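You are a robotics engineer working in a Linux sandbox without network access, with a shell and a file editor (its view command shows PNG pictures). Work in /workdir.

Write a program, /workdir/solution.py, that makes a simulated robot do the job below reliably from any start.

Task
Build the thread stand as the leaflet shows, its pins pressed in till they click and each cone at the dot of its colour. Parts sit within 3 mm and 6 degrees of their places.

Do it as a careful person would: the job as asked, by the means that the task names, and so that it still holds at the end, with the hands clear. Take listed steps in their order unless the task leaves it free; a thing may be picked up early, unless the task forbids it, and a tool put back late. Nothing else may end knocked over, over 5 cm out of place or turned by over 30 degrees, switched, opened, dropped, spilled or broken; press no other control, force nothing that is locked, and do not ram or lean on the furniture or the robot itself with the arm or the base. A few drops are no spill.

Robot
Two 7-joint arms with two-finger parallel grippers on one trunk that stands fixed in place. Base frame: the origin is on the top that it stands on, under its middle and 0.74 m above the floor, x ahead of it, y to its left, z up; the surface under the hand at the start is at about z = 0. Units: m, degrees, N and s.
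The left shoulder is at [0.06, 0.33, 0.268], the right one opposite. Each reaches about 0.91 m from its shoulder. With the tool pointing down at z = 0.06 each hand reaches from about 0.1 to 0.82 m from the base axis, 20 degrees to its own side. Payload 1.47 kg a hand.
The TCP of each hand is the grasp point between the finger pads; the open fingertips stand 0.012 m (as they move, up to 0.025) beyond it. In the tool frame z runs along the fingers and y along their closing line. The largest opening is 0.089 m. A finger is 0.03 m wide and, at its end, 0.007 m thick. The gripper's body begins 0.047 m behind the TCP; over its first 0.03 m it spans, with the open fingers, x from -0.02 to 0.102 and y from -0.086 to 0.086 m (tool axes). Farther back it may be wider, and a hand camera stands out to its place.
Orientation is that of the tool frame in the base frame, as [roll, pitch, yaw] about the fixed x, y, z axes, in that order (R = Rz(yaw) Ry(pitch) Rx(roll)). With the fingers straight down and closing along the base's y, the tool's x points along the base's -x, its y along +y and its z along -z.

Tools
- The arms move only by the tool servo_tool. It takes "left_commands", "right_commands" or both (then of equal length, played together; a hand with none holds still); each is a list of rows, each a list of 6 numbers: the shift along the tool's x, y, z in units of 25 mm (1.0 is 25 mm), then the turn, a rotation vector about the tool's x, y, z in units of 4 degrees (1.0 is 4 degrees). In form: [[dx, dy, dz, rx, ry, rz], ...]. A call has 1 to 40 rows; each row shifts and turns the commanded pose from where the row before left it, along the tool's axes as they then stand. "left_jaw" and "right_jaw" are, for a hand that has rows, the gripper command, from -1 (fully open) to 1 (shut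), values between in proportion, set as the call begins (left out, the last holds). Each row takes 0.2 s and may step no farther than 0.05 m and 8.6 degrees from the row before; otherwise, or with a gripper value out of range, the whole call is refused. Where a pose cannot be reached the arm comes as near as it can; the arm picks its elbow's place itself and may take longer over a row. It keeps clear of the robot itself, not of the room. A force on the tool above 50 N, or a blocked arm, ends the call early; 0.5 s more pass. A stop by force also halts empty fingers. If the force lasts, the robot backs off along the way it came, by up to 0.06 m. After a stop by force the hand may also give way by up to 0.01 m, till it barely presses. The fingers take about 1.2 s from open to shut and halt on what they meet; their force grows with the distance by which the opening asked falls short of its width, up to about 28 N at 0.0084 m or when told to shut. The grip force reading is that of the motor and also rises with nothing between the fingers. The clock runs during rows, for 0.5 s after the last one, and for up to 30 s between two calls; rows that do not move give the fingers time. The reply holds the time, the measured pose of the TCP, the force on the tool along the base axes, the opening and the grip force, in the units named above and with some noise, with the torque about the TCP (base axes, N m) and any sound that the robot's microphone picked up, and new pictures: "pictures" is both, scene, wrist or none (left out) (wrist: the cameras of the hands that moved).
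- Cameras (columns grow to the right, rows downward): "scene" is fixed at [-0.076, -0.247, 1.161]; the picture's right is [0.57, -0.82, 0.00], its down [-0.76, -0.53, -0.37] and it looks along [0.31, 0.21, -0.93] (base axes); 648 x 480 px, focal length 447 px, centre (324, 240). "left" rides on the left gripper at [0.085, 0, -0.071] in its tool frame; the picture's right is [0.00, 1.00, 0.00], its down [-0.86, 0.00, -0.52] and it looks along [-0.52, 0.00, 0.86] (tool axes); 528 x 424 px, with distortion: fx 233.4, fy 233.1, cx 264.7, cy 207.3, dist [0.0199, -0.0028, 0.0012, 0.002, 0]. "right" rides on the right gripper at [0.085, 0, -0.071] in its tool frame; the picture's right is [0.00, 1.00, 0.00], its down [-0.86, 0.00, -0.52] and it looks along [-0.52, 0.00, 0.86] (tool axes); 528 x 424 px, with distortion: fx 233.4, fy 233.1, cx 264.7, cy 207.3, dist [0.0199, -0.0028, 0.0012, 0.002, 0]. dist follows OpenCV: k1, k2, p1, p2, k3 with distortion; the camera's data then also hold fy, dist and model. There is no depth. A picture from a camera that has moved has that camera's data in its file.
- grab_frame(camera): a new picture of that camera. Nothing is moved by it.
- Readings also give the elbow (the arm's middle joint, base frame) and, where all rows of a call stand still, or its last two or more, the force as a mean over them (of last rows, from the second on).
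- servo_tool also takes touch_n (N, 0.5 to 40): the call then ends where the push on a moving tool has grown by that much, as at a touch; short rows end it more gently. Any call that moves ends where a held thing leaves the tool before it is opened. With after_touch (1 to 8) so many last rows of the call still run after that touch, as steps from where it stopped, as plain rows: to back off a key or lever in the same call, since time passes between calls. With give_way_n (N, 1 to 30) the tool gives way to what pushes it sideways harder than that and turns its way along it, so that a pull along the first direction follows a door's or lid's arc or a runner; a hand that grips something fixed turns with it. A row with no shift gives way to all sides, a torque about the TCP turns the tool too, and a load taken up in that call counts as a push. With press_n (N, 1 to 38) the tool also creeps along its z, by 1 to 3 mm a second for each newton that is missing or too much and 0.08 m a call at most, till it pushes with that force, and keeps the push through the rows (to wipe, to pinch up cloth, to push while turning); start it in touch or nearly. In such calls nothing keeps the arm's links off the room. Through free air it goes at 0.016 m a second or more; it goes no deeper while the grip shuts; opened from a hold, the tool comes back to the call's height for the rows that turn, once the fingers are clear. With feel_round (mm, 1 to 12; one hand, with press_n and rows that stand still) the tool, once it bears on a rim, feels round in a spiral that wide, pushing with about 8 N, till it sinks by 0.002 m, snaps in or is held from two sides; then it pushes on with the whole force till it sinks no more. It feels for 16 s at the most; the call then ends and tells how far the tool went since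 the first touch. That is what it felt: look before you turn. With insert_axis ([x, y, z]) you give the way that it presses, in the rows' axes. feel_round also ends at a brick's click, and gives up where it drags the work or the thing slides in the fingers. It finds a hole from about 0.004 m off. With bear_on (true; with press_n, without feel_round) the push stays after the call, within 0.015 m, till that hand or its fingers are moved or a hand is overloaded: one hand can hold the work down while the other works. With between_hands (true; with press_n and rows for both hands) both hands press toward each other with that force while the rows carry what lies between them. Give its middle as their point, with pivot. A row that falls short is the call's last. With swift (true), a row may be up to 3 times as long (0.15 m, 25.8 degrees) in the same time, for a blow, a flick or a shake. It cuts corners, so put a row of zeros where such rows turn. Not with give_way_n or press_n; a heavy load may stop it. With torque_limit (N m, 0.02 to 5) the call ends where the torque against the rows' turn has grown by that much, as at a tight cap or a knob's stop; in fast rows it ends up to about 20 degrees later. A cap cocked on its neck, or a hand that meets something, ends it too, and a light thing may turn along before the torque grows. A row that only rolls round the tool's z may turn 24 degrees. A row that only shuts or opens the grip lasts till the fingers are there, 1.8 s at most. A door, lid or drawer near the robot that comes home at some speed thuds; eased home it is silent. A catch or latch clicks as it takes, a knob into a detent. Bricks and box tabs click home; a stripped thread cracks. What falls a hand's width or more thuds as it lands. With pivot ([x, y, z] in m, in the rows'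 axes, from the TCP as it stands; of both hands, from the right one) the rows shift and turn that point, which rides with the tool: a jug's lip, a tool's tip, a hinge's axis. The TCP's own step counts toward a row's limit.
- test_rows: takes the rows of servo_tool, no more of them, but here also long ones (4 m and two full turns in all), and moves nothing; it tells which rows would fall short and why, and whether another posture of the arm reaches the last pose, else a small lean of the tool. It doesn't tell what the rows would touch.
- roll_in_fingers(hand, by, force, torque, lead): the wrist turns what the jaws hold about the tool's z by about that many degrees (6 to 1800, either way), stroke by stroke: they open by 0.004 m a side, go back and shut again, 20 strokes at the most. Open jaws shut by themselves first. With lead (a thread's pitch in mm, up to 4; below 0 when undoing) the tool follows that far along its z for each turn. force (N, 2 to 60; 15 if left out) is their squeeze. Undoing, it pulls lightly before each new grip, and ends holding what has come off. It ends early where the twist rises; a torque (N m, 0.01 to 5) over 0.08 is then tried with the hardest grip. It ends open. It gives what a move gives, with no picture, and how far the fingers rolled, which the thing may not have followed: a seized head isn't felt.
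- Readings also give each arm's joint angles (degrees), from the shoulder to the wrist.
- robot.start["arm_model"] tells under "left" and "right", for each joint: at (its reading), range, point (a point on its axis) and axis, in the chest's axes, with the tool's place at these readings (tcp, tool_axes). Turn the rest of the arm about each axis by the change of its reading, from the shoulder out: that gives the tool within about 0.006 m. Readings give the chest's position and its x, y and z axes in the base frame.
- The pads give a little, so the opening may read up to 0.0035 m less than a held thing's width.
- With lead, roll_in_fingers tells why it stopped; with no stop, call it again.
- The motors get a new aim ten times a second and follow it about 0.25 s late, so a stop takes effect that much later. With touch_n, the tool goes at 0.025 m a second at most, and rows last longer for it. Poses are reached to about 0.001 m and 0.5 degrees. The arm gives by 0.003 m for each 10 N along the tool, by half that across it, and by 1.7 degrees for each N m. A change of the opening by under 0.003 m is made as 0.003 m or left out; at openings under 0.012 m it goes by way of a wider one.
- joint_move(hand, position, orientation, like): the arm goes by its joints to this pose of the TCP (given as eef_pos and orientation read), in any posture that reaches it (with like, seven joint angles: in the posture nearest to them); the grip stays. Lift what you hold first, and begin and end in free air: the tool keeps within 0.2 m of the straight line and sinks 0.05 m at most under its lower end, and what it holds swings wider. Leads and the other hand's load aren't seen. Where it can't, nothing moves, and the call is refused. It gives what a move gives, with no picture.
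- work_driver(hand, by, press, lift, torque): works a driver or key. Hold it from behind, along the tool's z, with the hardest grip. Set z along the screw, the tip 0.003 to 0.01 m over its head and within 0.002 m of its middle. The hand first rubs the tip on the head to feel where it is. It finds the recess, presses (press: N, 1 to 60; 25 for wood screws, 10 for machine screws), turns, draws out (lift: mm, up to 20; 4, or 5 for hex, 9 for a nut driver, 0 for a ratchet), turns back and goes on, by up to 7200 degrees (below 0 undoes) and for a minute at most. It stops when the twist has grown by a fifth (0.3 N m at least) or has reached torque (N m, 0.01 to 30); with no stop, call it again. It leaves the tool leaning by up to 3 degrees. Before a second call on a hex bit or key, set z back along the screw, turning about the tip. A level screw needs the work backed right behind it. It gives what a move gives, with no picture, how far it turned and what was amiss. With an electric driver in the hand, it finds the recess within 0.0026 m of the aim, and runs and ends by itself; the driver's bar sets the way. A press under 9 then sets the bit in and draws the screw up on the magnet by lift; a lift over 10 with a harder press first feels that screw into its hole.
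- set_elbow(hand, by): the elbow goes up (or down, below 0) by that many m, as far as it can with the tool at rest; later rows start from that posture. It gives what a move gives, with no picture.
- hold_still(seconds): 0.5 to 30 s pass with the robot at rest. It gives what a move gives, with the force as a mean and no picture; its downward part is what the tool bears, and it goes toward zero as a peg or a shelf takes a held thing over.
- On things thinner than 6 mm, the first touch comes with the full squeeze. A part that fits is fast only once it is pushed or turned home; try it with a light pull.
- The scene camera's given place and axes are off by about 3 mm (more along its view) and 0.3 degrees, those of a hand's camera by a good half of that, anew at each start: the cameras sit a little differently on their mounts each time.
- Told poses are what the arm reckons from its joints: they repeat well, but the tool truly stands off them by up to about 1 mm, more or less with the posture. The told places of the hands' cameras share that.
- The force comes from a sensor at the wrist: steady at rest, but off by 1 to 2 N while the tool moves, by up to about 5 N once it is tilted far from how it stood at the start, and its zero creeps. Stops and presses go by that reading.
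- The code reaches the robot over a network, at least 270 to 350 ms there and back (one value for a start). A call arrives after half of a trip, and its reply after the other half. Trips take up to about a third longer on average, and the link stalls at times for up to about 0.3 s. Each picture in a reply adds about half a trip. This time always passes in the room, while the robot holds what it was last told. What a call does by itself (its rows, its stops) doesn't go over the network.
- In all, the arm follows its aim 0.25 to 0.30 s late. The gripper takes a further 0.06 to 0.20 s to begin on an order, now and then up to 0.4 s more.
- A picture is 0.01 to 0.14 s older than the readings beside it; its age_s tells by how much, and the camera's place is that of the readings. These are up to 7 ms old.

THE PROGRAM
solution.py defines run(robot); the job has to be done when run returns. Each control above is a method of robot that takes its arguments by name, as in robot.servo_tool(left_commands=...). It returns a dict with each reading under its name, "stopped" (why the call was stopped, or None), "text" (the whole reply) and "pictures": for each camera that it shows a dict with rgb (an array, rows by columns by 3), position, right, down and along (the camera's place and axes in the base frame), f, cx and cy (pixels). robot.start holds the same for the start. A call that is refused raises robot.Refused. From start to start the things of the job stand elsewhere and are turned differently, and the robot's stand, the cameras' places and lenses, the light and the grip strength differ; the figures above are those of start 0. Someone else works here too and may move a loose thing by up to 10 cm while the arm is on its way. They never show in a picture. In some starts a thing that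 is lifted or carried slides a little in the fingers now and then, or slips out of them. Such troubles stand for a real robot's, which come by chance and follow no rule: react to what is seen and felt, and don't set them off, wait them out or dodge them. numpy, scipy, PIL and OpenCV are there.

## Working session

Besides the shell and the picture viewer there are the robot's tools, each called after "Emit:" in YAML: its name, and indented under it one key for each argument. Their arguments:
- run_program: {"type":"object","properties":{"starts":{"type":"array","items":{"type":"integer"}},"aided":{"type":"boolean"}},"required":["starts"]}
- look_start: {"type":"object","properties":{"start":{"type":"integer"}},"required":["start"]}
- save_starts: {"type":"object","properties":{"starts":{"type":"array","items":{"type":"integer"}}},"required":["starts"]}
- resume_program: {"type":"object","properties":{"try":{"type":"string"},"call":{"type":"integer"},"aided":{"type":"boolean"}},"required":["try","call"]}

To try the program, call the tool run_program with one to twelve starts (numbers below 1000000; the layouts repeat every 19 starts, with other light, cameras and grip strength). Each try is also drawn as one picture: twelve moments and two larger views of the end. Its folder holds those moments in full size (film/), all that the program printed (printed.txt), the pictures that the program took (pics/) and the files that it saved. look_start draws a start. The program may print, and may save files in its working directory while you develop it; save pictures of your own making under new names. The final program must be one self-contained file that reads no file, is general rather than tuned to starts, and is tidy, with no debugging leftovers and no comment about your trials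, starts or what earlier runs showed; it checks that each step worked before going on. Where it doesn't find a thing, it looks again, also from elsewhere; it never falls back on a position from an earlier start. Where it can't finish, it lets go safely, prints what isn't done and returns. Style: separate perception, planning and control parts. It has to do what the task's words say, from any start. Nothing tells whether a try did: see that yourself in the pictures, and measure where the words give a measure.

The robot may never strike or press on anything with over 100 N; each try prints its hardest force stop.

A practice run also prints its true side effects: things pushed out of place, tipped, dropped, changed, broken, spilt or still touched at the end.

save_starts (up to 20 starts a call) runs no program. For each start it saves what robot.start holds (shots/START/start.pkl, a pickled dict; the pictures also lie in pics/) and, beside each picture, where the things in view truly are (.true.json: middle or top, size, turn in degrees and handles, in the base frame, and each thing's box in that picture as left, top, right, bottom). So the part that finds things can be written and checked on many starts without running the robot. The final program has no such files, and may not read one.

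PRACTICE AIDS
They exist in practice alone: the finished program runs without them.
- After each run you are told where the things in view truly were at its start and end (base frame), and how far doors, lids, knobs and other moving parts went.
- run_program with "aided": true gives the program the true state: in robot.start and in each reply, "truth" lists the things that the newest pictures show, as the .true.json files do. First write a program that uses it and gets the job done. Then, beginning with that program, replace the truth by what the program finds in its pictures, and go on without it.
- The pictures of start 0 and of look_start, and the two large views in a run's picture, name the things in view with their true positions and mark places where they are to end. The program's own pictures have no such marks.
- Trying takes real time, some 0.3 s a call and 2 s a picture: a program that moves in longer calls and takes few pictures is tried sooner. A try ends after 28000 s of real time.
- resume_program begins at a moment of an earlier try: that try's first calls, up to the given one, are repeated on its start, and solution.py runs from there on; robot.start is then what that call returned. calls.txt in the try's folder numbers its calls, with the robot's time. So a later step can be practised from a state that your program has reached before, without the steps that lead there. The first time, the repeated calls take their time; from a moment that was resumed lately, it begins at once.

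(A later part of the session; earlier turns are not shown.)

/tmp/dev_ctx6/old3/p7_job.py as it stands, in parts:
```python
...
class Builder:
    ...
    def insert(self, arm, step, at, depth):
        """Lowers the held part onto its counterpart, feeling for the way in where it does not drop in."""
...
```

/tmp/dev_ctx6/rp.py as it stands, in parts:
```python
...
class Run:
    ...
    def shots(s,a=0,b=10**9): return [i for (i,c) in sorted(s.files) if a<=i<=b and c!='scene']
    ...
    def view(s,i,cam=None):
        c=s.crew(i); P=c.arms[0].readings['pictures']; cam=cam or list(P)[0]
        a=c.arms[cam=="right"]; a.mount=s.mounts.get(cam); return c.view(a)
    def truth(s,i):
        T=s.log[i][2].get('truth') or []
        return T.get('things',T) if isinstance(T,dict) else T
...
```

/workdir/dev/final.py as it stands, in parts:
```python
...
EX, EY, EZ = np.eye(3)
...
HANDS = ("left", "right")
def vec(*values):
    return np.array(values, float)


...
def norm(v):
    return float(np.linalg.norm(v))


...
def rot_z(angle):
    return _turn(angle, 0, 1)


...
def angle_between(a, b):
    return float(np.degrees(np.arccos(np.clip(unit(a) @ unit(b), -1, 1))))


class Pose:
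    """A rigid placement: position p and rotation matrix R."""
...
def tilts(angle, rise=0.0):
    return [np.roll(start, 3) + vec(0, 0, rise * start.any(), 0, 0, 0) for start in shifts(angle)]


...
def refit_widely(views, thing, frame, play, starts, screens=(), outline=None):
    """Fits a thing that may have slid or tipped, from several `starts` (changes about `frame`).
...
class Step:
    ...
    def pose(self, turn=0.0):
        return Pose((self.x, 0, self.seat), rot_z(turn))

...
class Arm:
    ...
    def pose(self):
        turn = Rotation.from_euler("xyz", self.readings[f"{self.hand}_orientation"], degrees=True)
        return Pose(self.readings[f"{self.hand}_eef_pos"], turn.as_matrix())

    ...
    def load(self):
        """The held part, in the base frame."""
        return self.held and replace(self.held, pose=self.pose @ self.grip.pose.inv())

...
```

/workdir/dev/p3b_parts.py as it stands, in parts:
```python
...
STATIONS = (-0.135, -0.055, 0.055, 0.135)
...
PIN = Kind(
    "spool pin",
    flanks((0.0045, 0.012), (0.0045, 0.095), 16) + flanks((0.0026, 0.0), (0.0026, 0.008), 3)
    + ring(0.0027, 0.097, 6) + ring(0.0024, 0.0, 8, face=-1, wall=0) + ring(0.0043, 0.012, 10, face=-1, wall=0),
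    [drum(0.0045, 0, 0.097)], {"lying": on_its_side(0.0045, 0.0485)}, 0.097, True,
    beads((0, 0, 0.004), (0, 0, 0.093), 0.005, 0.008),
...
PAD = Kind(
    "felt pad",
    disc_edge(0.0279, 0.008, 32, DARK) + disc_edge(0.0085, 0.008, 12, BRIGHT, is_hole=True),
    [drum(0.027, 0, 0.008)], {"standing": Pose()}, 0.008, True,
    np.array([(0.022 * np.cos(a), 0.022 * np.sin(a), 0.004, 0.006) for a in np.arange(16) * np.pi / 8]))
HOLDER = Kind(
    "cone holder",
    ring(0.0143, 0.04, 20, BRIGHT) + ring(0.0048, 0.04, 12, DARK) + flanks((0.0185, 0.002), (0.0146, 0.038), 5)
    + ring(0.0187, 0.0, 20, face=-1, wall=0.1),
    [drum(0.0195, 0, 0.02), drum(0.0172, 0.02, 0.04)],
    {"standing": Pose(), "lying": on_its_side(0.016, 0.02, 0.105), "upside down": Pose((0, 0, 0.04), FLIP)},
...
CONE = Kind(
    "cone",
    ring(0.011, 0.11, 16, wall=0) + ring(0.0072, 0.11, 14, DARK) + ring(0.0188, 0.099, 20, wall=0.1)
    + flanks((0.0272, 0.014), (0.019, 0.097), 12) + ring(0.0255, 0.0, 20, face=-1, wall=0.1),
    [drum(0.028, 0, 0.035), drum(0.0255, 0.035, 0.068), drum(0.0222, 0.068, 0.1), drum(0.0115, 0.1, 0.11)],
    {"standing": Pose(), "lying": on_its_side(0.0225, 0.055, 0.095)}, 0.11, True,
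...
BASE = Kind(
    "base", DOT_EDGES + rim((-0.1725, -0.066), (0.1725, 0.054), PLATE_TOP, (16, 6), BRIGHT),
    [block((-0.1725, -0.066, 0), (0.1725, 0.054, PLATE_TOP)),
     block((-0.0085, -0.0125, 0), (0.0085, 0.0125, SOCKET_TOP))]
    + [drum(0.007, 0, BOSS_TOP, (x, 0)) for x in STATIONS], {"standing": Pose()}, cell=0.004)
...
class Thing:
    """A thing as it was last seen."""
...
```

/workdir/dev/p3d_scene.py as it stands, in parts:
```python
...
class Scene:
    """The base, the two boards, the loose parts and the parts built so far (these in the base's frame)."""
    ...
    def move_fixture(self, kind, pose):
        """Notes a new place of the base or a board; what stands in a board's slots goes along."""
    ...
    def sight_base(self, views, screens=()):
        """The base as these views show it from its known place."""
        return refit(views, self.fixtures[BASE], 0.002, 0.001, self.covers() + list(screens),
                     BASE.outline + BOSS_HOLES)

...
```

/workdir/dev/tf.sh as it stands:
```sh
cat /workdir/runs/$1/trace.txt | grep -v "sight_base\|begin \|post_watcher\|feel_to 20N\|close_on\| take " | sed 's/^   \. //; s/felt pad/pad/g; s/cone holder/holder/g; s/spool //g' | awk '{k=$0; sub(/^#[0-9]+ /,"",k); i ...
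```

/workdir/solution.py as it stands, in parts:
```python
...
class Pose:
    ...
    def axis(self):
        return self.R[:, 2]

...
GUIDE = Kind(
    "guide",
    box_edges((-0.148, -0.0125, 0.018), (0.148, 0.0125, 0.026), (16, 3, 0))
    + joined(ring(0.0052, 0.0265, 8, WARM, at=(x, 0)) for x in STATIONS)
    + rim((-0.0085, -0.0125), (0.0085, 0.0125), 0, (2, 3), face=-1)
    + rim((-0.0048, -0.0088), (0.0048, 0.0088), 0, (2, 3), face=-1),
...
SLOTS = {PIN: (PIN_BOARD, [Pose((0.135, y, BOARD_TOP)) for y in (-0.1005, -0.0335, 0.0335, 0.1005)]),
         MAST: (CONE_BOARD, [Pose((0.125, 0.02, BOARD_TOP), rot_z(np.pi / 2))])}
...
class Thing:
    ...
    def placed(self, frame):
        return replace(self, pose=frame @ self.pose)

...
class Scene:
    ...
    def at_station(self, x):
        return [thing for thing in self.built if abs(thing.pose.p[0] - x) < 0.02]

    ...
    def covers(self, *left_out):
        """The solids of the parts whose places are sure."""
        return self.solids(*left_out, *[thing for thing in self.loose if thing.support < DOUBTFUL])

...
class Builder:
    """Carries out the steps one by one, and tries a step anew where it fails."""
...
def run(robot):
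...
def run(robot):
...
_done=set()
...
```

```bash
cd /workdir; sh dev/tf.sh 020_start111 200 | awk '/pin 3: done/{f=1} f' | head -24; dev/py <<'E'
r=Run('028_start173')
for i in range(57,63):
    n,k,rep=r.log[i]
    print(i,{a:b for a,b in k.items() if 'comm' not in a},np.array(rep['left_eef_pos'])*1e3,np.array(rep['left_orientation']),rep['left_force'],rep['left_wrist_torque'],rep['stopped'])
print(r.log[60][2]['text'][-700:])
E
sed -n 1,151p dev/p5_control.py
```

```text
pin 3: done
#201 sight pin/in [501.5 265.5  57.5] s0.85/32 d [ 0.8 -0.1  0. ] up1.00 TRUE[-0.5 -0.5 -0.5] t0
#202 sight pin/in [501.6 265.3  57.2] s0.85/64 d [ 0.1 -0.1 -0.3] up1.00 TRUE[-0.6 -0.3 -0.2] t0
#203 feel_to 5N left 0.2 z 0.0729 F[1.0, -0.2, -0.1] w0.0267
#215 refit_held pin d[0.5 0.7 0.3] r[-0.4 -0.4 -0. ] foot[ 1.   0.2 -0.3] s0.74/142 TRUE[-0.6  0.8  0.9] t0
#218 feel_to 5N left 9.9 z 0.0881 F[1.5, -1.3, -4.0] w0.0088
#219 feel_round the left tool went since the first touch: [0.0015, 0.0034, -0.0047]
pin 4: the pin does not go in
#223 feel_to 5N left 97.0 z 0.1666 F[1.8, 1.7, -9.3] w0.0088
#224 gauge hold [  0.5  -0.9 137.3]
pin 4: the base is not where it was
#226 spot_fixture base False
pin 4: the base is nowhere to be seen
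#240 feel_to 5N left 137.2 z 0.2918 F[1.4, -2.5, -13.0] w0.0092
pin 4: the pin has slipped out of the left hand
#242 has_fallen_into_place yes
pin 4: done
#244 sight pad/st [246.9 110.7  13. ] s0.96/42 d [1.3 0.3 0. ] up1.00 TRUE[-0.9 -0.7 -0. ] t0
#245 sight pad/st [247.1 110.5  13. ] s0.90/85 d [ 0.1 -0.2 -0. ] up1.00 TRUE[-1.1 -0.5  0. ] t0
#246 feel_to 5N left -0.6 z 0.0320 F[0.3, -0.8, 0.1] w0.0715
INJECT #248 lift pad [247.3 110.8 126.1]
pad 1: the pad has slipped out of the left hand
#255 spot pad/st [246.3 220.5  13. ] s0.93/82; pad/st [246.7 110.8  13. ] s0.93/80; pad/st [333.8 220.2  13. ] s0.92/125; pad/st [333.9 110.4  13.1] s0.91/121
#257 sight pad/st [247.  110.7  13. ] s0.96/41 d [ 0.3 -0.1  0. ] up1.00 TRUE[-1.   0.3  0. ] t0
57 {} [ 382.5 -161.1  106.5] [-179.6    0.3 -171. ] [0.2, -0.3, -0.2] [0.04, 0.03, 0.01] None
58 {} [ 382.3 -160.9   96.9] [-179.6    0.3 -171. ] [-0.3, 0.0, -0.5] [0.01, -0.06, 0.0] None
59 {'touch_n': 5} [ 382.4 -161.5   90.4] [-179.6    0.3 -171. ] [0.0, -0.3, 0.6] [0.04, 0.02, 0.0] stopped in row 5 (left hand): the force on the tool changed by as much as was asked; the commanded pose now lies on the row's line, as far along as the tool got
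60 {'press_n': 10, 'feel_round': 4, 'insert_axis': [0.0052359638314195805, 0.0069811646005728725, 0.9999619232868701]} [ 376.1 -161.7   83. ] [-179.6    0.1 -171.5] [4.9, -3.7, 5.9] [-0.16, -0.23, -0.01] None
61 {'touch_n': 7} [ 375.7 -161.3   83.3] [-179.6   -0.1 -171.7] [-0.9, 0.2, 1.2] [0.07, 0.05, 0.01] stopped in row 3 (left hand): the force on the tool changed by as much as was asked; the commanded pose now lies on the row's line, as far along as the tool got
62 {'left_jaw': 0.392575928008999} [ 376.  -161.2   83.2] [-179.6   -0.1 -171.7] [0.2, -0.2, 0.2] [0.03, 0.03, 0.01] None
ft_grip_force: 27.6
left_joint angles: [49.2, 31.3, 9.3, 99.4, -6.3, 49.4, -110.2]
left_elbow: [0.1819, 0.1759, 0.491]
right_eef_pos: [0.5137, -0.2136, 0.1307]
right_orientation: [179.9, 25.0, 30.0]
right_force: [-0.3, 0.8, 0.0]
right_mean force: [-0.24, 0.82, -0.13]
right_wrist_torque: [-0.12, -0.02, 0.07]
right_opening: 0.0887
right_grip_force: 0.2
right_joint angles: [-18.1, 32.3, 43.2, 97.5, -23.5, 85.2, 2.9]
right_elbow: [0.251, -0.3549, 0.4951]
left joints allow a turn about the tool's z of: [90.0, -320.0]
the left tool went since the first touch: [-0.0062, -0.0001, -0.0075]
chest position: [0.0002, -0.0002, 0.2679]
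chest axes: [[1.0, 0.0, 0.0001], [0.0, 1.0, 0.0], [-0.0001, 0.0, 1.0]]
# =====================================================================================
# Control: one arm with its hand and camera
# =====================================================================================


class Slipped(Stuck):
    """The held part has left the fingers."""

    def __init__(self, arm):
        super().__init__(f"the {arm.held.kind.name} has slipped out of the {arm.hand} hand")
        self.arm = arm


def rows_between(a, b, step):
    """Rows for servo_tool that carry the tool straight from one pose to another."""
    count = max(1, int(np.ceil(max(norm(b.p - a.p) / step, a.turn_to(b) / 7))))
    poses = [a.toward(b, i / count) for i in range(count + 1)]
    moves = [before.inv() @ after for before, after in zip(poses, poses[1:])]
    return [[*(move.p / 0.025).tolist(), *(np.degrees(rotvec_of(move.R)) / 4).tolist()] for move in moves]


class Arm:
    """Moves one arm. `readings` is the robot's latest reply, shared by both arms."""

    def __init__(self, robot, hand, readings):
        self.robot, self.hand, self.readings = robot, hand, readings
        self.aim = self.pose
        self.mount, self.tint = Pose(), 1.0
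        self.held = self.grip = None
        self.heard_click = False

    @property
    def pose(self):
        turn = Rotation.from_euler("xyz", self.readings[f"{self.hand}_orientation"], degrees=True)
        return Pose(self.readings[f"{self.hand}_eef_pos"], turn.as_matrix())

    @property
    def q(self):
        return joints_from(self.hand, self.readings[f"{self.hand}_joint angles"])

    @property
    def opening(self):
        return self.readings[f"{self.hand}_opening"]

    def grips(self, width):
        """Whether the fingers press on something of about that width."""
        return self.opening > 0.45 * width and self.readings[f"{self.hand}_grip_force"] > 0.8

    @property
    def load(self):
        """The held part, in the base frame."""
        return self.held and replace(self.held, pose=self.pose @ self.grip.pose.inv())

    @property
    def grip_frame(self):
        """The tool's axes at the place where the part is held."""
        return Pose(self.load.pose @ vec(*self.grip.hold.point), self.pose.R)

    def correct_grip(self, seen):
        """Takes note that the held part has been seen or felt in another pose."""
        hold = replace(self.grip.hold, point=tuple(seen.inv() @ self.grip_frame.p))
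        self.grip = replace(self.grip, hold=hold, pose=seen.inv() @ self.pose)

    def hull(self, loaded=True):
        spheres = hand_spheres(self.opening)
        if self.held and loaded:
            return np.vstack([spheres, moved_spheres(self.grip.pose.inv(), self.held.kind.hull)])
        return spheres

    def spheres(self, loaded=True):
        return arm_spheres(self.hand, self.q, self.hull(loaded))

    def _take(self, reply):
        self.readings.update(reply)
        self.heard_click |= any(line.startswith("heard") and ("snap" in line or "click" in line)
                                for line in reply["text"].splitlines())
        if reply["stopped"] or norm(self.pose.p - self.aim.p) > 0.004:
            self.aim = self.pose
        if self.held and not self.grips(self.grip.hold.width):
            raise Slipped(self)
        return reply

    def servo(self, target, step=0.03, opening=None, wait=0, **options):
        """Runs the tool straight to a pose and returns the reply."""
        rows = rows_between(self.aim, target, max(step, norm(target.p - self.aim.p) / 36)) + [[0.0] * 6] * wait
        options[f"{self.hand}_commands"] = rows
        if opening is not None:
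            options[f"{self.hand}_jaw"] = float(np.clip(1 - 2 * opening / FULL_OPENING, -1, 1))
        reply = self.robot.servo_tool(**options)
        self.aim = target
        return self._take(reply)

    def move(self, target, step=0.03, **options):
        """A straight move through free air, which has to arrive; a hand that was pressing may need a second go."""
        for _ in range(2):
            stopped = self.servo(target, step, **options)["stopped"]
            if stopped:
                raise Stuck(f"the {self.hand} hand did not get where it should ({stopped})")
            if norm(self.pose.p - target.p) < 0.006:
                return
        raise Stuck(f"the {self.hand} hand does not reach where it should")

    def feel_to(self, target, force, step=0.005, **options):
        """Moves until the hand meets something; returns how much of the way is left."""
        way = unit(target.p - self.aim.p)
        self.servo(target, step, touch_n=force, **options)
        return float((target.p - self.pose.p) @ way)

    def feel_round(self, reach, force):
        """Feels for a hole below the held part and pushes the part into it; tells whether it was found."""
        down, height = (self.pose.R.T @ -EZ).tolist(), self.pose.p[2]
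        stopped = self.servo(self.aim, wait=2, press_n=force, feel_round=reach, insert_axis=down)["stopped"]
        self.aim = self.pose
        return self.heard_click or "sank" in (stopped or "") or height - self.pose.p[2] > 0.004

    def holds_fast(self):
        """Whether the held part withstands a light pull."""
        return self.feel_to(self.aim.raised(0.03), 7, 0.003) > 0.015

    def close(self, kind, width):
        """Shuts the fingers on a part, but only lightly on felt; tells whether they hold it."""
        for _ in range(2):
            if not self.servo(self.aim, opening=width - 0.006 if kind is PAD else 0.0, wait=2)["stopped"]:
                break
        return self.grips(width) and 0.75 * width - 0.002 < self.opening < width + 0.008

    def release(self):
        opening = self.grip.opening
        self.held = self.grip = None
        self.servo(self.aim, opening=opening, wait=1)

    def swing_to(self, q):
        """Goes by the joints to a posture, in smaller steps where the robot refuses a large one.

        False if the arm ends in another posture."""
        target = tool_pose(self.hand, q)
        try:
            reply = self.robot.joint_move(
                hand=self.hand, position=target.p.tolist(), like=joints_as_read(self.hand, q).tolist(),
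                orientation=Rotation.from_matrix(target.R).as_euler("xyz", degrees=True).tolist())
        except self.robot.Refused:
            if np.abs(self.q - q).max() > 0.15:
                return self.swing_to((self.q + q) / 2) and self.swing_to(q)
            self.move(target)
        else:
            self.aim = target
            if self._take(reply)["stopped"]:
                raise Stuck(f"the {self.hand} arm was stopped ({reply['stopped']})")
        return np.abs(self.q - q).max() < 0.35
```

```bash
cd /workdir; dev/py <<'E'
import pickle
log=pickle.load(open('/workdir/runs/020_start111/log.pkl','rb'))
for i in range(216,243):
    n,k,rep=log[i]
    if isinstance(rep,dict): print(i,n[:5],{a:b for a,b in k.items() if a in('touch_n','press_n')},np.array(rep['left_eef_pos'])*1e3,rep['left_force'],[l for l in rep['text'].splitlines() if l.startswith('heard')],(rep['stopped'] or '')[:50])
# feel_round statistics
import glob,re
rows=[]
for d in sorted(glob.glob('/workdir/runs/02[1-8]_*')):
    if not os.path.exists(d+'/log.pkl'): continue
    log=pickle.load(open(d+'/log.pkl','rb'))
    for i,(n,k,rep) in enumerate(log):
        if k.get('feel_round'):
            h='left' if 'left_commands' in k else 'right'
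            v=np.array(re.search(r'first touch: \[([^\]]*)\]',rep['text'])[1].split(','),float)*1e3 if 'first touch' in rep['text'] else np.zeros(3)
            heard=[j-i for j in range(i,i+5) if isinstance(log[j][2],dict) and 'heard: snap' in log[j][2]['text']]
            rows.append((norm(v[:2]),v[2],heard[0] if heard else -1,rep['time']-log[i-1][2]['time'],(rep['stopped'] or '')[29:50]))
import collections
print(collections.Counter((r[2],r[4]) for r in rows))
for r in rows:
    if r[2]!=0 and (r[0]>2.5 or r[2]!=1): print(np.array(r[:4]),r[4])
E
```

```text
216 servo {} [266.1 -38.5 106.1] [0.7, -0.1, -0.5] [] 
217 servo {} [265.9 -38.5  95.9] [0.9, -0.3, -0.8] [] 
218 servo {'touch_n': 5} [266.1 -38.1  88.1] [1.5, -1.3, -4.0] [] stopped in row 5 (left hand): the force on the too
219 servo {'press_n': 10} [267.9 -35.2  81.7] [0.1, -0.4, 5.1] [] 
220 servo {'touch_n': 20} [266.5 -33.2 198.8] [0.6, -1.8, -13.3] [] 
221 servo {'touch_n': 20} [266.3 -33.1 198.7] [0.5, -2.1, -12.8] [] 
222 joint {} [240.4 -34.5 209.8] [1.8, -0.1, -11.7] [] 
223 servo {'touch_n': 5} [240.6 -33.5 166.6] [1.8, 1.7, -9.3] [] stopped in row 13 (left hand): the force on the to
224 servo {'touch_n': 20} [240.3 -35.9 285.5] [1.3, -1.3, -14.7] [] 
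225 joint {} [266.1 -38.3 294.3] [1.1, -1.7, -14.6] [] 
226 servo {} [266.  -37.7 294.3] [1.0, -2.2, -14.5] [] 
227 joint {} [266.  -37.7 294.4] [1.1, -2.1, -14.5] [] 
228 joint {} [266.  -37.8 294.4] [1.1, -2.2, -14.3] [] 
229 servo {} [266.  -37.8 294.5] [0.9, -2.2, -14.3] [] 
230 joint {} [266.  -37.9 294.6] [1.2, -2.0, -13.5] [] 
231 servo {} [266.  -37.8 294.6] [1.1, -2.1, -13.8] [] 
232 joint {} [265.9 -37.7 294.6] [1.0, -2.3, -14.0] [] 
233 servo {} [266.  -37.8 294.6] [1.3, -2.1, -13.7] [] 
234 joint {} [266.1 -37.8 294.6] [1.1, -2.1, -13.6] [] 
235 servo {} [266.  -37.8 294.7] [1.1, -2.2, -13.6] [] 
236 joint {} [266.  -37.8 294.7] [1.1, -2.1, -13.6] [] 
237 servo {} [266.  -37.8 294.8] [1.2, -2.1, -13.6] [] 
238 joint {} [266.1 -37.8 294.8] [1.2, -2.1, -13.2] [] 
239 joint {} [240.7 -34.7 294. ] [2.1, -2.3, -11.8] [] 
240 servo {'touch_n': 5} [240.4 -35.  291.8] [1.4, -2.5, -13.0] [] stopped in row 3 (left hand): the force on the too
241 servo {'touch_n': 20} [241.5 -35.5 352.3] [0.5, -0.7, 0.0] ['heard: snap, thud'] stopped in row 12 (left hand): the held thing left
242 servo {} [241.8 -35.6 352.8] [0.5, -0.9, -0.3] [] 
Counter({(0, ' it sank and bears ag'): 53, (1, ' it sank and bears ag'): 10, (2, ' it sank and bears ag'): 2, (-1, ''): 2, (1, ''): 2, (0, ': it sank and bears a'): 1})
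[ 0.57 -5.2   2.    2.6 ]  it sank and bears ag
[ 0.72 -5.2   2.    3.  ]  it sank and bears ag
[ 3.55 -8.3   1.    5.2 ]  it sank and bears ag
[ 3.06 -1.1  -1.   17.5 ] 
[ 3.49 -8.3   1.   17.5 ] 
[ 6.2 -7.5 -1.  17.4] 
[ 3.34 -5.2   1.   16.  ]  it sank and bears ag
[ 3.89 -4.2   1.   17.6 ] 
```

```bash
cd /workdir; dev/py <<'E'
import glob,re
for d in sorted(glob.glob('/workdir/runs/02[0578]_*')):
    if not os.path.exists(d+'/log.pkl'): continue
    log=pickle.load(open(d+'/log.pkl','rb')); txt=open(d+'/trace.txt').read()
    def T(i):
        t=log[i][2].get('truth') or [] if isinstance(log[i][2],dict) else []
        return t.get('things',t) if isinstance(t,dict) else t
    for i,(n,k,rep) in enumerate(log):
        if isinstance(rep,dict) and 'heard: snap' in rep['text'] and n=='servo_tool':
            h='left' if 'left_commands' in k else 'right'
            p=np.array(rep[h+'_eef_pos'])
            j=max(j for j in range(i-8,i+1) if log[j][1].get('touch_n')==5 and h+'_commands' in log[j][1]) if any(log[j][1].get('touch_n')==5 for j in range(i-8,i+1)) else i
            p0=np.array(log[j-1][2][h+'_eef_pos'])
            seq=[]
            for m in range(i,len(log)):
                for t in T(m):
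                    if t['name']=='spool pin' and norm(np.array(t['centre'][:2])-p[:2])<.02 and t['centre'][2]<.075:
                        if not seq or seq[-1][1]!=t['tilt']: seq.append((m-i,t['tilt']))
            if seq and max(s[1] for s in seq)>=2: print(d[-12:],i,'drift',((p-p0)*1e3)[:2],'ori',rep[h+'_orientation'][:2],'F',rep[h+'_force'],seq[:8])
E
```

```text
020_start101 138 drift [ 1.8 -1. ] ori [179.8, -0.8] F [2.1, -0.9, -0.4] [(5, 2), (33, 1)]
020_start102 167 drift [-1.1 -2.3] ori [-178.7, -0.6] F [-0.6, 1.5, 1.3] [(0, 2), (94, 1), (95, 3), (114, 2), (192, 3), (198, 1)]
020_start103 103 drift [ 0.9 -2.9] ori [-179.8, 0.7] F [-9.3, 3.4, 17.1] [(0, 2), (1, 1), (17, 2), (38, 3), (39, 2), (41, 4), (42, 3), (45, 7)]
020_start104 153 drift [-0.3  0.4] ori [-179.9, 0.7] F [-1.5, -0.4, 0.8] [(5, 0), (110, 2), (377, 1)]
020_start104 183 drift [ 1.2 -0.2] ori [179.5, 0.2] F [-0.6, 0.2, -0.3] [(0, 2), (97, 1)]
020_start105 192 drift [ 1.8 -0.2] ori [178.9, -0.2] F [-0.8, 1.0, -0.4] [(0, 3), (37, 2), (140, 0)]
020_start107 165 drift [0.4 1.2] ori [-179.9, -0.1] F [-1.5, 0.1, -0.8] [(0, 1), (94, 0), (95, 2), (114, 1), (210, 0), (211, 1)]
020_start108 203 drift [-0.5  0.2] ori [-179.6, 0.8] F [-1.0, 0.5, 0.6] [(0, 1), (92, 2), (93, 1), (188, 0)]
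020_start109 212 drift [-0.2 -0.6] ori [-179.5, -7.0] F [1.3, -1.0, -7.0] [(0, 3), (30, 2), (204, 1)]
020_start109 290 drift [0.8 0.2] ori [179.9, -1.1] F [0.3, 0.6, 0.4] [(0, 3), (20, 2), (91, 1), (193, 0), (194, 1)]
020_start110 177 drift [-0.1 -0.3] ori [-179.7, -3.1] F [-0.1, -1.1, -8.7] [(0, 2), (49, 1), (202, 3), (232, 2), (378, 1)]
025_start151 150 drift [ 1.2 -0.8] ori [179.7, -1.1] F [1.2, -2.0, -0.9] [(0, 2), (1, 1), (184, 0)]
025_start158 107 drift [ 1.6 -1. ] ori [-179.0, 0.4] F [0.7, -0.8, -2.2] [(5, 2), (24, 1)]
025_start158 131 drift [ 0.3 -0.8] ori [-179.8, -1.3] F [-0.3, 1.3, 0.2] [(0, 1), (107, 0), (108, 3), (127, 2), (185, 0)]
027_start160 128 drift [ 0.5 -1.2] ori [-179.9, -0.4] F [-1.4, 0.5, 1.0] [(0, 2), (171, 1)]
027_start161 128 drift [ 1.1 -1.5] ori [-179.8, 0.7] F [-0.6, -0.4, 0.5] [(0, 3), (1, 2), (189, 1), (282, 2), (333, 1)]
027_start163 127 drift [ 1.2 -0.7] ori [178.6, -0.5] F [-0.8, 0.2, 0.7] [(0, 2), (207, 1), (419, 0), (420, 1), (460, 0)]
027_start164 128 drift [0.3 0.9] ori [179.7, -0.5] F [0.7, -1.3, 0.0] [(0, 1), (252, 0), (312, 2), (331, 1)]
027_start165 140 drift [ 0.2 -1.1] ori [-179.8, -0.6] F [1.0, -2.5, -0.5] [(0, 2), (1, 1), (485, 0), (506, 1), (608, 0)]
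028_start167 212 drift [-1.4 -0.6] ori [-178.2, -5.5] F [-0.7, -0.5, 0.8] [(0, 2), (21, 1), (204, 0), (205, 1), (368, 0)]
028_start169 246 drift [-3.8  2.6] ori [175.6, 0.1] F [-0.1, -0.5, 0.1] [(0, 4), (1, 2), (94, 1), (193, 0)]
028_start170 207 drift [-0.1 -0.4] ori [-179.9, 4.3] F [-0.4, 0.9, 0.4] [(19, 0), (172, 1), (173, 2), (443, 1)]
028_start170 230 drift [-0.3  0.1] ori [-179.6, -1.4] F [-1.2, 0.7, 0.7] [(0, 2), (94, 1), (302, 0), (303, 1), (407, 0)]
028_start174 208 drift [-2.8 -1.5] ori [179.9, -1.3] F [0.6, 0.0, 0.4] [(0, 4), (1, 3)]
028_start175 189 drift [0.9 0.1] ori [179.7, -0.4] F [-0.2, 1.1, 1.1] [(0, 1), (213, 2), (286, 1)]
028_start176 124 drift [ 1.3 -0.4] ori [180.0, -2.4] F [1.7, -1.0, -0.8] [(5, 2), (311, 1)]
028_start176 148 drift [ 1.7 -0.4] ori [179.9, -0.2] F [1.8, -0.6, -0.9] [(0, 2), (63, 1), (376, 0)]
028_start177 128 drift [-4.4 -3.4] ori [178.8, -0.2] F [0.0, -0.5, -3.8] [(0, 5), (1, 2), (63, 1), (309, 0), (310, 1)]
```

```bash
cd /workdir; sed -n 1,60p dev/p5b_crew.py | grep -n "def view" -A12; grep -n "^def fit_outline" -A48 dev/p3a_view.py; grep -n "^def refit" -A22 dev/p3c_find.py
```

```text
280:def fit_outline(views, outline, pose, play, frame, reaches, screens=()):
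281-    """Fits a part's pose to the views; `play` is its prior spread in shift and turn (see nudged)."""
282-    change = np.zeros(6)
283-    for reach in reaches:
284-        current = nudged(pose, change, frame)
285-        sets = [m for m in (match_edges(view, outline, current, reach, screens) for view in views) if m]
286-        if not sets:
287-            return Fit(pose)
288-        weights = np.concatenate([m.weights for m in sets])
289-
290-        def misses(c):
291-            moved = nudged(pose, c, frame)
292-            return np.concatenate([m.misses(moved) for m in sets])
293-
294-        change = solve_robustly(misses, weights, change, play, 0.6 * reach)
295-    return Fit(nudged(pose, change, frame), len(weights), agreement(misses(change), weights))
296-
297-
298-def support_of(views, outline, pose, screens=()):
299-    """How many points of an outline the views show, and the share of them that lie on an edge."""
300-    sets = [m for m in (match_edges(view, outline, pose, 1.5, screens) for view in views) if m]
301-    if not sets:
302-        return Fit(pose)
303-    weights = np.concatenate([m.weights for m in sets])
304-    return Fit(pose, len(weights), agreement(np.concatenate([m.misses(pose) for m in sets]), weights))
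305-
306-
307-def fit_mount(views, outline, pose):
308-    """How a hand's camera sits off its told place, from several views of one resting part.
309-
310-    Returns the camera's offset and the part's fit."""
311-    play = vec(0.01, 0.01, 0.001, 0, 0, 0.03, 0.002, 0.002, 0.003, 0.003, 0.003, 0.003)
312-    change = np.zeros(12)
313-    for reach in (7, 5, 3, 2, 1.5):
314-        for view in views:
315-            view.pose = view.told @ nudged(Pose(), change[6:])
316-        sets = [m for m in (match_edges(view, outline, nudged(pose, change[:6]), reach) for view in views) if m]
317-        if not sets:
318-            return Pose(), Fit(pose)
319-        weights = np.concatenate([m.weights for m in sets])
320-
321-        def misses(c):
322-            moved, mount = nudged(pose, c[:6]), nudged(Pose(), c[6:])
323-            return np.concatenate([m.misses(moved, m.view.told @ mount) for m in sets])
324-
325-        change = solve_robustly(misses, weights, change, play, 0.6 * reach)
326-    return nudged(Pose(), change[6:]), Fit(nudged(pose, change[:6]), len(weights), agreement(misses(change), weights))
327-
328-
113:def refit(views, thing, shift, rise=0.0005, screens=(), outline=None, tilt=0.0):
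114-    """The thing, fitted to the views from where it is thought to be."""
115-    depth = min(norm(view.pose.p - thing.middle) for view in views)
116-    reaches = np.geomspace(np.clip(1.5 * shift * views[0].focal[0] / depth, 2, 10), 1.5, 3)
117-    fit = fit_outline(views, outline or thing.kind.outline, thing.pose, play_of(thing, shift, rise, tilt),
118-                      frame_of(thing), reaches, screens)
119-    return replace(thing, pose=fit.pose, support=fit.support, seen=fit.seen)
120-
121-
122-def shifts(size):
123-    return [vec(x, y, 0, 0, 0, 0) * size for x, y in ((0, 0), (1, 0), (-1, 0), (0, 1), (0, -1))]
124-
125-
126-def tilts(angle, rise=0.0):
127-    return [np.roll(start, 3) + vec(0, 0, rise * start.any(), 0, 0, 0) for start in shifts(angle)]
128-
129-
130-def likeliest(favourite, rivals, margin):
131-    """The favourite among some fits, unless a rival has that much more support."""
132-    return max([favourite, *rivals], key=lambda thing: thing.support + margin * (thing is favourite))
133-
134-
135-def weight_of(fit, bonus=0.0):
--
140:def refit_widely(views, thing, frame, play, starts, screens=(), outline=None):
141-    """Fits a thing that may have slid or tipped, from several `starts` (changes about `frame`).
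142-
143-    The first start is the likeliest; another has to fit clearly better."""
144-    fits = [fit_outline(views, outline or thing.kind.outline, nudged(thing.pose, start, frame), play, frame,
145-                        (4, 3, 2, 1.5), screens) for start in starts if not start[play == 0].any()]
146-    best = max(fits, key=lambda fit: weight_of(fit, 0.08 * (fit is fits[0])))
147-    return replace(thing, pose=best.pose, support=best.support, seen=best.seen)
148-
149-
150:def refit_held(views, thing, frame, screens=()):
151-    """Fits a held part, which can only slide and turn between the pads; `frame` has the tool's axes there.
152-
153-    A pin that was found lying may be the other way round."""
154-    lengthwise, play = frame.R.T @ thing.pose.axis, vec(0.0012, 0.0008, 0.002, 0.01, 0.04, 0.01)
155-    lever = np.linalg.norm(thing.pose @ thing.kind.hull[:, :3] - frame.p, axis=1).max()
156-    turns = [0] + [side * turn for turn in np.arange(0, 0.27, min(0.0045 / lever, 0.12))[1:] for side in (-1, 1)]
157-    starts = [vec(*(slide * lengthwise), 0, turn, 0) for slide in (0, -0.005, 0.005) for turn in turns]
158-    outline = PAD.outline.squeezed(thing.pose.R.T @ frame.R[:, 1], SQUEEZED_FELT) if thing.kind is PAD else None
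159-    best = refit_widely(views, thing, frame, play, starts, screens, outline)
160-    if thing.kind is PIN and thing.rest == "lying":
161-        best = likeliest(best, [refit_widely(views, best.end_for_end(), frame, play, starts[:1])], 0.04)
162-    return best
163-
164-
165-def candidates(views, kind, rest, low, high, count, level=0.0):
166-    """Rough places where a thing of this kind may rest on a level, over a patch of the table."""
167-    top = TopView(views, low - kind.half_length, high + kind.half_length, kind.cell)
168-    level += BOARD_TOP / 2 if kind.height else 0.0
169-    poses = [Pose((0, 0, level), rot_z(turn)) @ kind.rests[rest] for turn in headings_for(kind, rest)]
170-    found = [Thing(kind, pose.raised(-level), rest) for pose in top.peaks(kind, poses, 2 * count)]
171-    return [thing for thing in found if (low < thing.middle[:2]).all() and (thing.middle[:2] < high).all()][:count]
172-
```

```bash
cd /workdir; cat > dev/evtop.py <<'E'
import sys; sys.path.insert(0,'/workdir/dev')
from rp import *
def top(views,pin,screens):
    seen=refit_widely(views,pin,pin.pose,vec(.0003,.0003,.0005,.03,.03,0),tilts(.05),screens,PIN.outline)
    return seen
for name in sys.argv[1:]:
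    r=Run(name)
    for m in re.finditer(r'#(\d+) refit_held (felt pad|cone holder|cone) ',r.text):
        n=int(m[1]); kind={'felt pad':PAD,'cone holder':HOLDER,'cone':CONE}[m[2]]
        B=[t for i in range(n,0,-1) if isinstance(r.log[i][2],dict) for t in r.truth(i) if t['name']=='thread stand base'][0]
        base=Pose(vec(*B['centre'][:2],0),rot_z(np.radians(B['yaw'])))@Pose((0,.006,0))
        ids=[i for i in range(n-5,n+1) if isinstance(r.log[i][2],dict) and r.log[i][2]['pictures']]
        hands=[list(r.log[i][2]['pictures'])[0] for i in ids]
        tcp={h:np.array(r.log[n][2][h+'_eef_pos']) for h in HANDS}
        h=min(HANDS,key=lambda h:min(norm((tcp[h]-base@vec(x,0,0))[:2]) for x in STATIONS))
        x=min(STATIONS,key=lambda x:norm((tcp[h]-base@vec(x,0,0))[:2]))
        if norm((tcp[h]-base@vec(x,0,0))[:2])>.03: continue
        own=[i for i,hh in zip(ids,hands) if hh==h][-3:]
        sc=Scene(); sc.move_fixture(BASE,base); views=[r.view(i) for i in own]
        b=sc.sight_base(views[:1]); sc.move_fixture(BASE,b.pose); b=sc.sight_base(views[:1]); 
        pin=Thing(PIN,b.pose@Pose((x,0,.017)))
        out=[]
        for v,i in list(zip(views,own))[:1]:
            p=np.array(r.log[i][2][h+'_eef_pos'])
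            foot={PAD:.154,HOLDER:.154,CONE:.154}[kind]
            held=Thing(kind,Pose(vec(*pin.pose.p[:2],foot)))
            s=top([v],pin,held.solids); d=(s.pose@vec(0,0,.097)-pin.pose@vec(0,0,.097))*1e3
            out.append(f'top{d[:2].round(1)} tilt {angle_between(s.pose.axis,EZ):.1f} s{s.support:.2f}/{s.seen}')
        T=[t['tilt'] for t in r.truth(own[0]) if t['name']=='spool pin' and norm(np.array(t['centre'][:2])-pin.pose.p[:2])<.01]
        print(name[-3:],n,kind.name[-6:],*out,'TRUE',T,flush=True)
E
python3 dev/evtop.py 028_start173 028_start170 028_start172 028_start169 > /tmp/a.txt & python3 dev/evtop.py 028_start177 027_start161 028_start176 027_start162 >/tmp/b.txt; wait; cat /tmp/a.txt /tmp/b.txt | awk '/ pad/ || /TRUE \[[0-9]/' | cut -c1-80
```

```text
173 169 lt pad top[-8.1  3.1] tilt 5.1 s0.70/48 TRUE []
173 200 lt pad top[-1.  -1.5] tilt 1.1 s0.87/41 TRUE []
173 230 lt pad top[0.  0.6] tilt 0.4 s0.86/43 TRUE []
173 258 lt pad top[-0.6 -0.1] tilt 0.3 s0.78/42 TRUE [0]
170 245 lt pad top[-0.5 -2.7] tilt 1.6 s0.87/41 TRUE []
170 269 lt pad top[-0.3 -1.1] tilt 0.6 s0.83/44 TRUE []
170 289 lt pad top[ 0.3 -0.2] tilt 0.2 s0.82/43 TRUE []
170 319 lt pad top[-0.9 -2.7] tilt 1.5 s0.88/41 TRUE [2]
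170 376 holder top[-0.3 -0.8] tilt 0.4 s0.78/49 TRUE [0]
170 529 holder top[-0.5 -1.7] tilt 1.0 s0.81/52 TRUE [1]
170 592 cone top[ 0.7 -0.3] tilt 0.5 s0.25/27 TRUE [2]
170 611 cone top[-1.4 -2.7] tilt 1.7 s0.45/26 TRUE [1]
172 149 lt pad top[-0.9 -1. ] tilt 0.6 s0.49/43 TRUE []
172 168 lt pad top[-0.2  2.4] tilt 1.5 s0.61/41 TRUE []
172 187 lt pad top[-0.8  2.1] tilt 1.4 s0.90/42 TRUE []
172 239 lt pad top[-2.2 -1.7] tilt 1.6 s0.91/41 TRUE [1]
172 315 holder top[-0.3 -0.3] tilt 0.2 s0.77/48 TRUE [0]
172 460 cone top[0.8 0.5] tilt 0.6 s0.43/27 TRUE [1]
169 267 lt pad top[-2.6  0.6] tilt 1.5 s0.79/41 TRUE []
169 287 lt pad top[-2.6 -0.5] tilt 1.5 s0.82/41 TRUE []
169 308 lt pad top[-3.2  0.9] tilt 1.9 s0.82/41 TRUE []
169 337 lt pad top[-4.1 -2. ] tilt 2.7 s0.84/41 TRUE [2]
169 436 holder top[-0.1  1.4] tilt 0.8 s0.82/50 TRUE [1]
177 186 lt pad top[-1.   2.4] tilt 1.5 s0.80/41 TRUE []
177 241 lt pad top[-1.   0.6] tilt 0.7 s0.63/43 TRUE []
177 305 lt pad top[0.2 0.4] tilt 0.1 s0.70/41 TRUE []
177 356 lt pad top[-2.4  1.9] tilt 1.5 s0.84/43 TRUE [1]
177 415 holder top[-0.4  0. ] tilt 0.2 s0.84/48 TRUE [0]
177 434 holder top[-1.5  0.4] tilt 0.9 s0.88/48 TRUE [1]Traceback (most recent call last):
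  File "/workdir/dev/evtop.py", line 20, in <module>
    b=sc.sight_base(views[:1]); sc.move_fixture(BASE,b.pose); b=sc.sight_base(views[:1]);
  File "/workdir/dev/final.py", line 1289, in sight_base
    return refit(views, self.fixtures[BASE], 0.002, 0.001, self.covers() + list(screens),
                 BASE.outline + BOSS_HOLES)
  File "/workdir/dev/final.py", line 966, in refit
    depth = min(norm(view.pose.p - thing.middle) for view in views)
ValueError: min() iterable argument is empty
Traceback (most recent call last):
  File "/workdir/dev/evtop.py", line 20, in <module>
    b=sc.sight_base(views[:1]); sc.move_fixture(BASE,b.pose); b=sc.sight_base(views[:1]);
  File "/workdir/dev/final.py", line 1289, in sight_base
    return refit(views, self.fixtures[BASE], 0.002, 0.001, self.covers() + list(screens),
  File "/workdir/dev/final.py", line 966, in refit
    depth = min(norm(view.pose.p - thing.middle) for view in views)
ValueError: min() iterable argument is empty
```

```bash
cd /workdir; cp solution.py dev/sol028.py; cat > dev/evtop2.py <<'E'
import sys; sys.path.insert(0,'/workdir/dev')
import rp, sol028 as S, numpy as np, io, contextlib, os
os.chdir('/tmp')
from sol028 import *
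def top(sc,views,rod,screens):
    up=replace(rod,pose=Pose(rod.pose.p*vec(1,1,1),rot_z(rod.pose.yaw))).placed(sc.base)
    s=refit_widely(views,up,up.pose,vec(.0003,.0003,.0005,.03,.03,0),tilts(.005/rod.kind.height),sc.covers(rod)+screens)
    return f'{(s.pose.axis[:2]*rod.kind.height*1e3).round(1)} s{s.support:.2f}/{s.seen}'
W=[]
w0=Builder.watch
def w(b,arm,*a):
    v=w0(b,arm,*a); W.append((v,arm.load.solids)); return v
Builder.watch=w
al=Builder.align
def al2(b,arm,wt,step,seat):
    W.clear(); r=al(b,arm,wt,step,seat)
    if step.kind not in SLOTS:
        rod=b.scene.at_station(step.x)[0]
        print(name[-3:],str(step)[-8:],len(W[0][0]),top(b.scene,W[0][0],rod,W[0][1]),(r[1][:2]*1e3).round(1) if step.kind is GUIDE else '',file=sys.stderr,flush=True)
    return r
Builder.align=al2
for name in sys.argv[1:]:
    r=rp.Run(name); S._done.clear()
    try:
        with contextlib.redirect_stdout(io.StringIO()): S.run(r)
    except Exception as e: print(repr(e))
E
timeout 560 python3 dev/evtop2.py 028_start172 028_start176 028_start167 2>/tmp/a.txt & timeout 560 python3 dev/evtop2.py 028_start171 028_start177 028_start175 2>/tmp/b.txt; wait; cat /tmp/a.txt /tmp/b.txt | grep -v " pad " | paste - - | cut -c1-120
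```

```text
172 holder 1 1 [-0.1  0.2] s0.89/41 	172 holder 2 1 [-0.2 -0.4] s0.77/41 
172 holder 3 1 [ 0.2 -0.3] s0.80/41 	172 holder 4 1 [-0.1 -0.8] s0.81/42 
172 cone 1 2 [ 3.  -0.8] s0.92/23 	172 cone 2 2 [0.5 0.3] s0.93/22 
172 cone 3 1 [ 3.9 -2.4] s0.97/2 	172 cone 4 1 [-2.5  4.2] s0.92/3 
176 holder 1 1 [-0.7 -0.5] s0.89/42 	176 holder 2 2 [-0.  -0.1] s0.87/87 
176 holder 3 1 [ 0.1 -0.7] s0.80/41 	176 holder 4 2 [ 1.6 -0.3] s0.80/87 
176 cone 1 2 [0.5 0.8] s0.95/22 	176 cone 2 1 [-4.8  0.6] s0.98/3 
176 cone 4 1 [ 2.3 -3.8] s0.93/2 	167 holder 1 1 [-0.3 -0. ] s0.80/42 
167 holder 2 1 [ 1.  -0.1] s0.77/41 	167 holder 3 1 [0.  0.6] s0.78/42 
167 holder 4 1 [-1.2  0.2] s0.79/43 	167 cone 1 1 [-3.7  2.4] s0.95/4 
167 cone 2 2 [2.2 0. ] s0.80/23 	167 cone 3 1 [-4.1 -5. ] s0.75/7 
167 cone 4 1 [-3.3 -2.3] s0.94/4 	167 guide 2 [ 1.2 -0.8] s0.65/55 [-0.  0.]
171 holder 1 1 [-0.4  0.2] s0.73/42 	171 holder 2 2 [0.8 0.1] s0.86/84 
171 holder 3 1 [ 0.6 -0.7] s0.78/41 	171 holder 4 2 [-1.  -1.5] s0.76/87 
171 cone 1 1 [-3.4 -3.7] s0.81/3 	171 cone 2 1 [ 5.  -0.4] s0.98/2 
171 cone 3 1 [ 3.3 -2.5] s1.00/1 	171 cone 4 1 [ 2.9 -3.4] s0.96/2 
171 guide 1 [0. 0.] s0.00/0 [0. 0.]	177 holder 1 1 [-0.6 -0.3] s0.86/41 
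177 holder 2 1 [-0.5  0.2] s0.85/42 	177 holder 3 1 [-0.1 -0.1] s0.91/41 
177 holder 4 1 [-1.1 -0.6] s0.88/42 	177 cone 1 1 [ 3.1 -3.1] s0.83/2 
177 cone 2 1 [-3.2  3.1] s0.84/4 	177 cone 3 1 [-2.1  4.1] s0.93/2 
177 cone 4 1 [-4.7  0.7] s0.83/2 	177 guide 1 [0. 0.] s0.00/0 [0. 0.]
175 holder 1 2 [-0.2 -0.2] s0.74/83 	175 holder 2 1 [-0.6  0.4] s0.75/41 
175 holder 3 2 [-0.7  0. ] s0.79/84 	175 holder 4 1 [-0.9 -0.9] s0.75/41 
175 cone 1 1 [-3.5  3.1] s0.96/2 	175 cone 2 1 [-4.5  2.6] s0.97/3 
175 cone 3 1 [-4.6  1.8] s0.90/4 	175 cone 4 1 [-2.2  3.2] s0.90/3 
175 guide 1 [0. 0.] s0.00/0 [0. 0.]	
```

```bash
cd /workdir; python3 - <<'E'
import glob,re,collections
import numpy as np
D=collections.defaultdict(list)
for f in sorted(glob.glob('runs/0[12][0-9]_*/trace.txt')):
    if int(f[5:8])<21: continue
    L=open(f).read().splitlines()
    for i,l in enumerate(L):
        m=re.search(r'#(\d+) sight_built (.*) \dv d\[(.*?)\] tilt (\S+) s(\S+)/(\d+)(.*)',l)
        if m and i+1<len(L):
            nxt=L[i+1]; after=any('feel_to' in x and '20N' not in x for x in L[max(i-3,0):i])
            D[m[2],after].append((float(m[5]),int(m[6]),f[5:8]+'_'+f[14:17],m[1],m[7][:30],'done' if nxt.endswith('done') else 'fell' if 'fallen' in nxt else 'no'))
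for k,v in sorted(D.items()):
    if k[0] in('felt pad','cone holder','cone'):
        v.sort(); print(k,len(v),np.percentile([x[0] for x in v],[1,5,25,50]).round(2))
        for x in [x for x in v if (x[0]<.5 if k[0]!='cone holder' else x[0]<.42)][-9:] if k[1] else [x for x in v if .22<x[0]<.6]: print('    ',x)
E
```

```text
('cone', False) 2 [0.83 0.83 0.84 0.85]
('cone', True) 202 [0.75 0.78 0.81 0.83]
     (0.38, 164, '027_165', '727', ' TRUE[3.8 0.7 6. ] t6', 'done')
('cone holder', False) 3 [0.16 0.16 0.18 0.2 ]
('cone holder', True) 211 [0.4  0.44 0.52 0.56]
     (0.21, 102, '028_173', '323', '', 'no')
     (0.4, 101, '022_124', '323', '', 'done')
     (0.4, 102, '028_167', '420', ' TRUE[ 2.3 -1.   0. ] t1', 'done')
     (0.41, 100, '023_143', '396', '', 'done')
     (0.41, 101, '027_164', '443', ' TRUE[ 0.4 -0.7  0. ] t1', 'done')
     (0.41, 102, '022_124', '344', '', 'done')
('felt pad', False) 26 [0.09 0.09 0.13 0.16]
     (0.23, 79, '028_168', '160', ' TRUE[ 1.3 38.8  0. ] t0', 'no')
('felt pad', True) 220 [0.59 0.72 0.76 0.79]
     (0.22, 85, '028_173', '180', ' TRUE[ 1.8 -1.6 35. ] t79', 'done')
```

```bash
cd /workdir; sh dev/tf.sh 028_start174 190 | grep -n "INJECT\|slipped\|done\|adjust_board" | head -20; dev/py <<'E'
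r=Run('028_start174')
for i in (218,220,239):
    print([(t['name'],t['centre'],t['tilt'],t['yaw']) for t in r.truth(i) if t['name'] in('spool pin','pin board','thread stand leaflet')])
ims=[np.ascontiguousarray(r.view(i).rgb[...,::-1]).astype(np.uint8) for i in r.shots(213,224)][:6]
cv2.imwrite('view/a.png',np.vstack([np.hstack(ims[:3]),np.hstack(ims[3:6])]))
E
```

```text
8:#31 adjust_board pin board [314.8 215.    0. ]
11:#37 adjust_board cone board [ 314.9 -455.1    0. ]
21:pin 1: done
25:INJECT #69 way pin [431.2 148.7 199.5]
26:pin 2: the pin has slipped out of the left hand
42:pin 2: the pin has slipped out of the left hand
57:pin 2: done
61:INJECT #170 lift pin [449.4 248.7 189.4]
62:pin 3: the pin has slipped out of the left hand
75:pin 3: done
162:Giving up: 10 attempts at the pin 4 have failed. Not done: pin 4, pad 1, pad 2, pad 3, pad 4, holder 1, holder 2, holder 3, holder 4, cone 1, cone 2, cone 3, cone 4, mast, guide.
[('spool pin', [0.329, -0.067, 0.066], 3, -83.0)]
[('spool pin', [0.329, -0.067, 0.066], 3, -83.0)]
[('spool pin', [0.329, -0.067, 0.066], 3, -83.0)]
```

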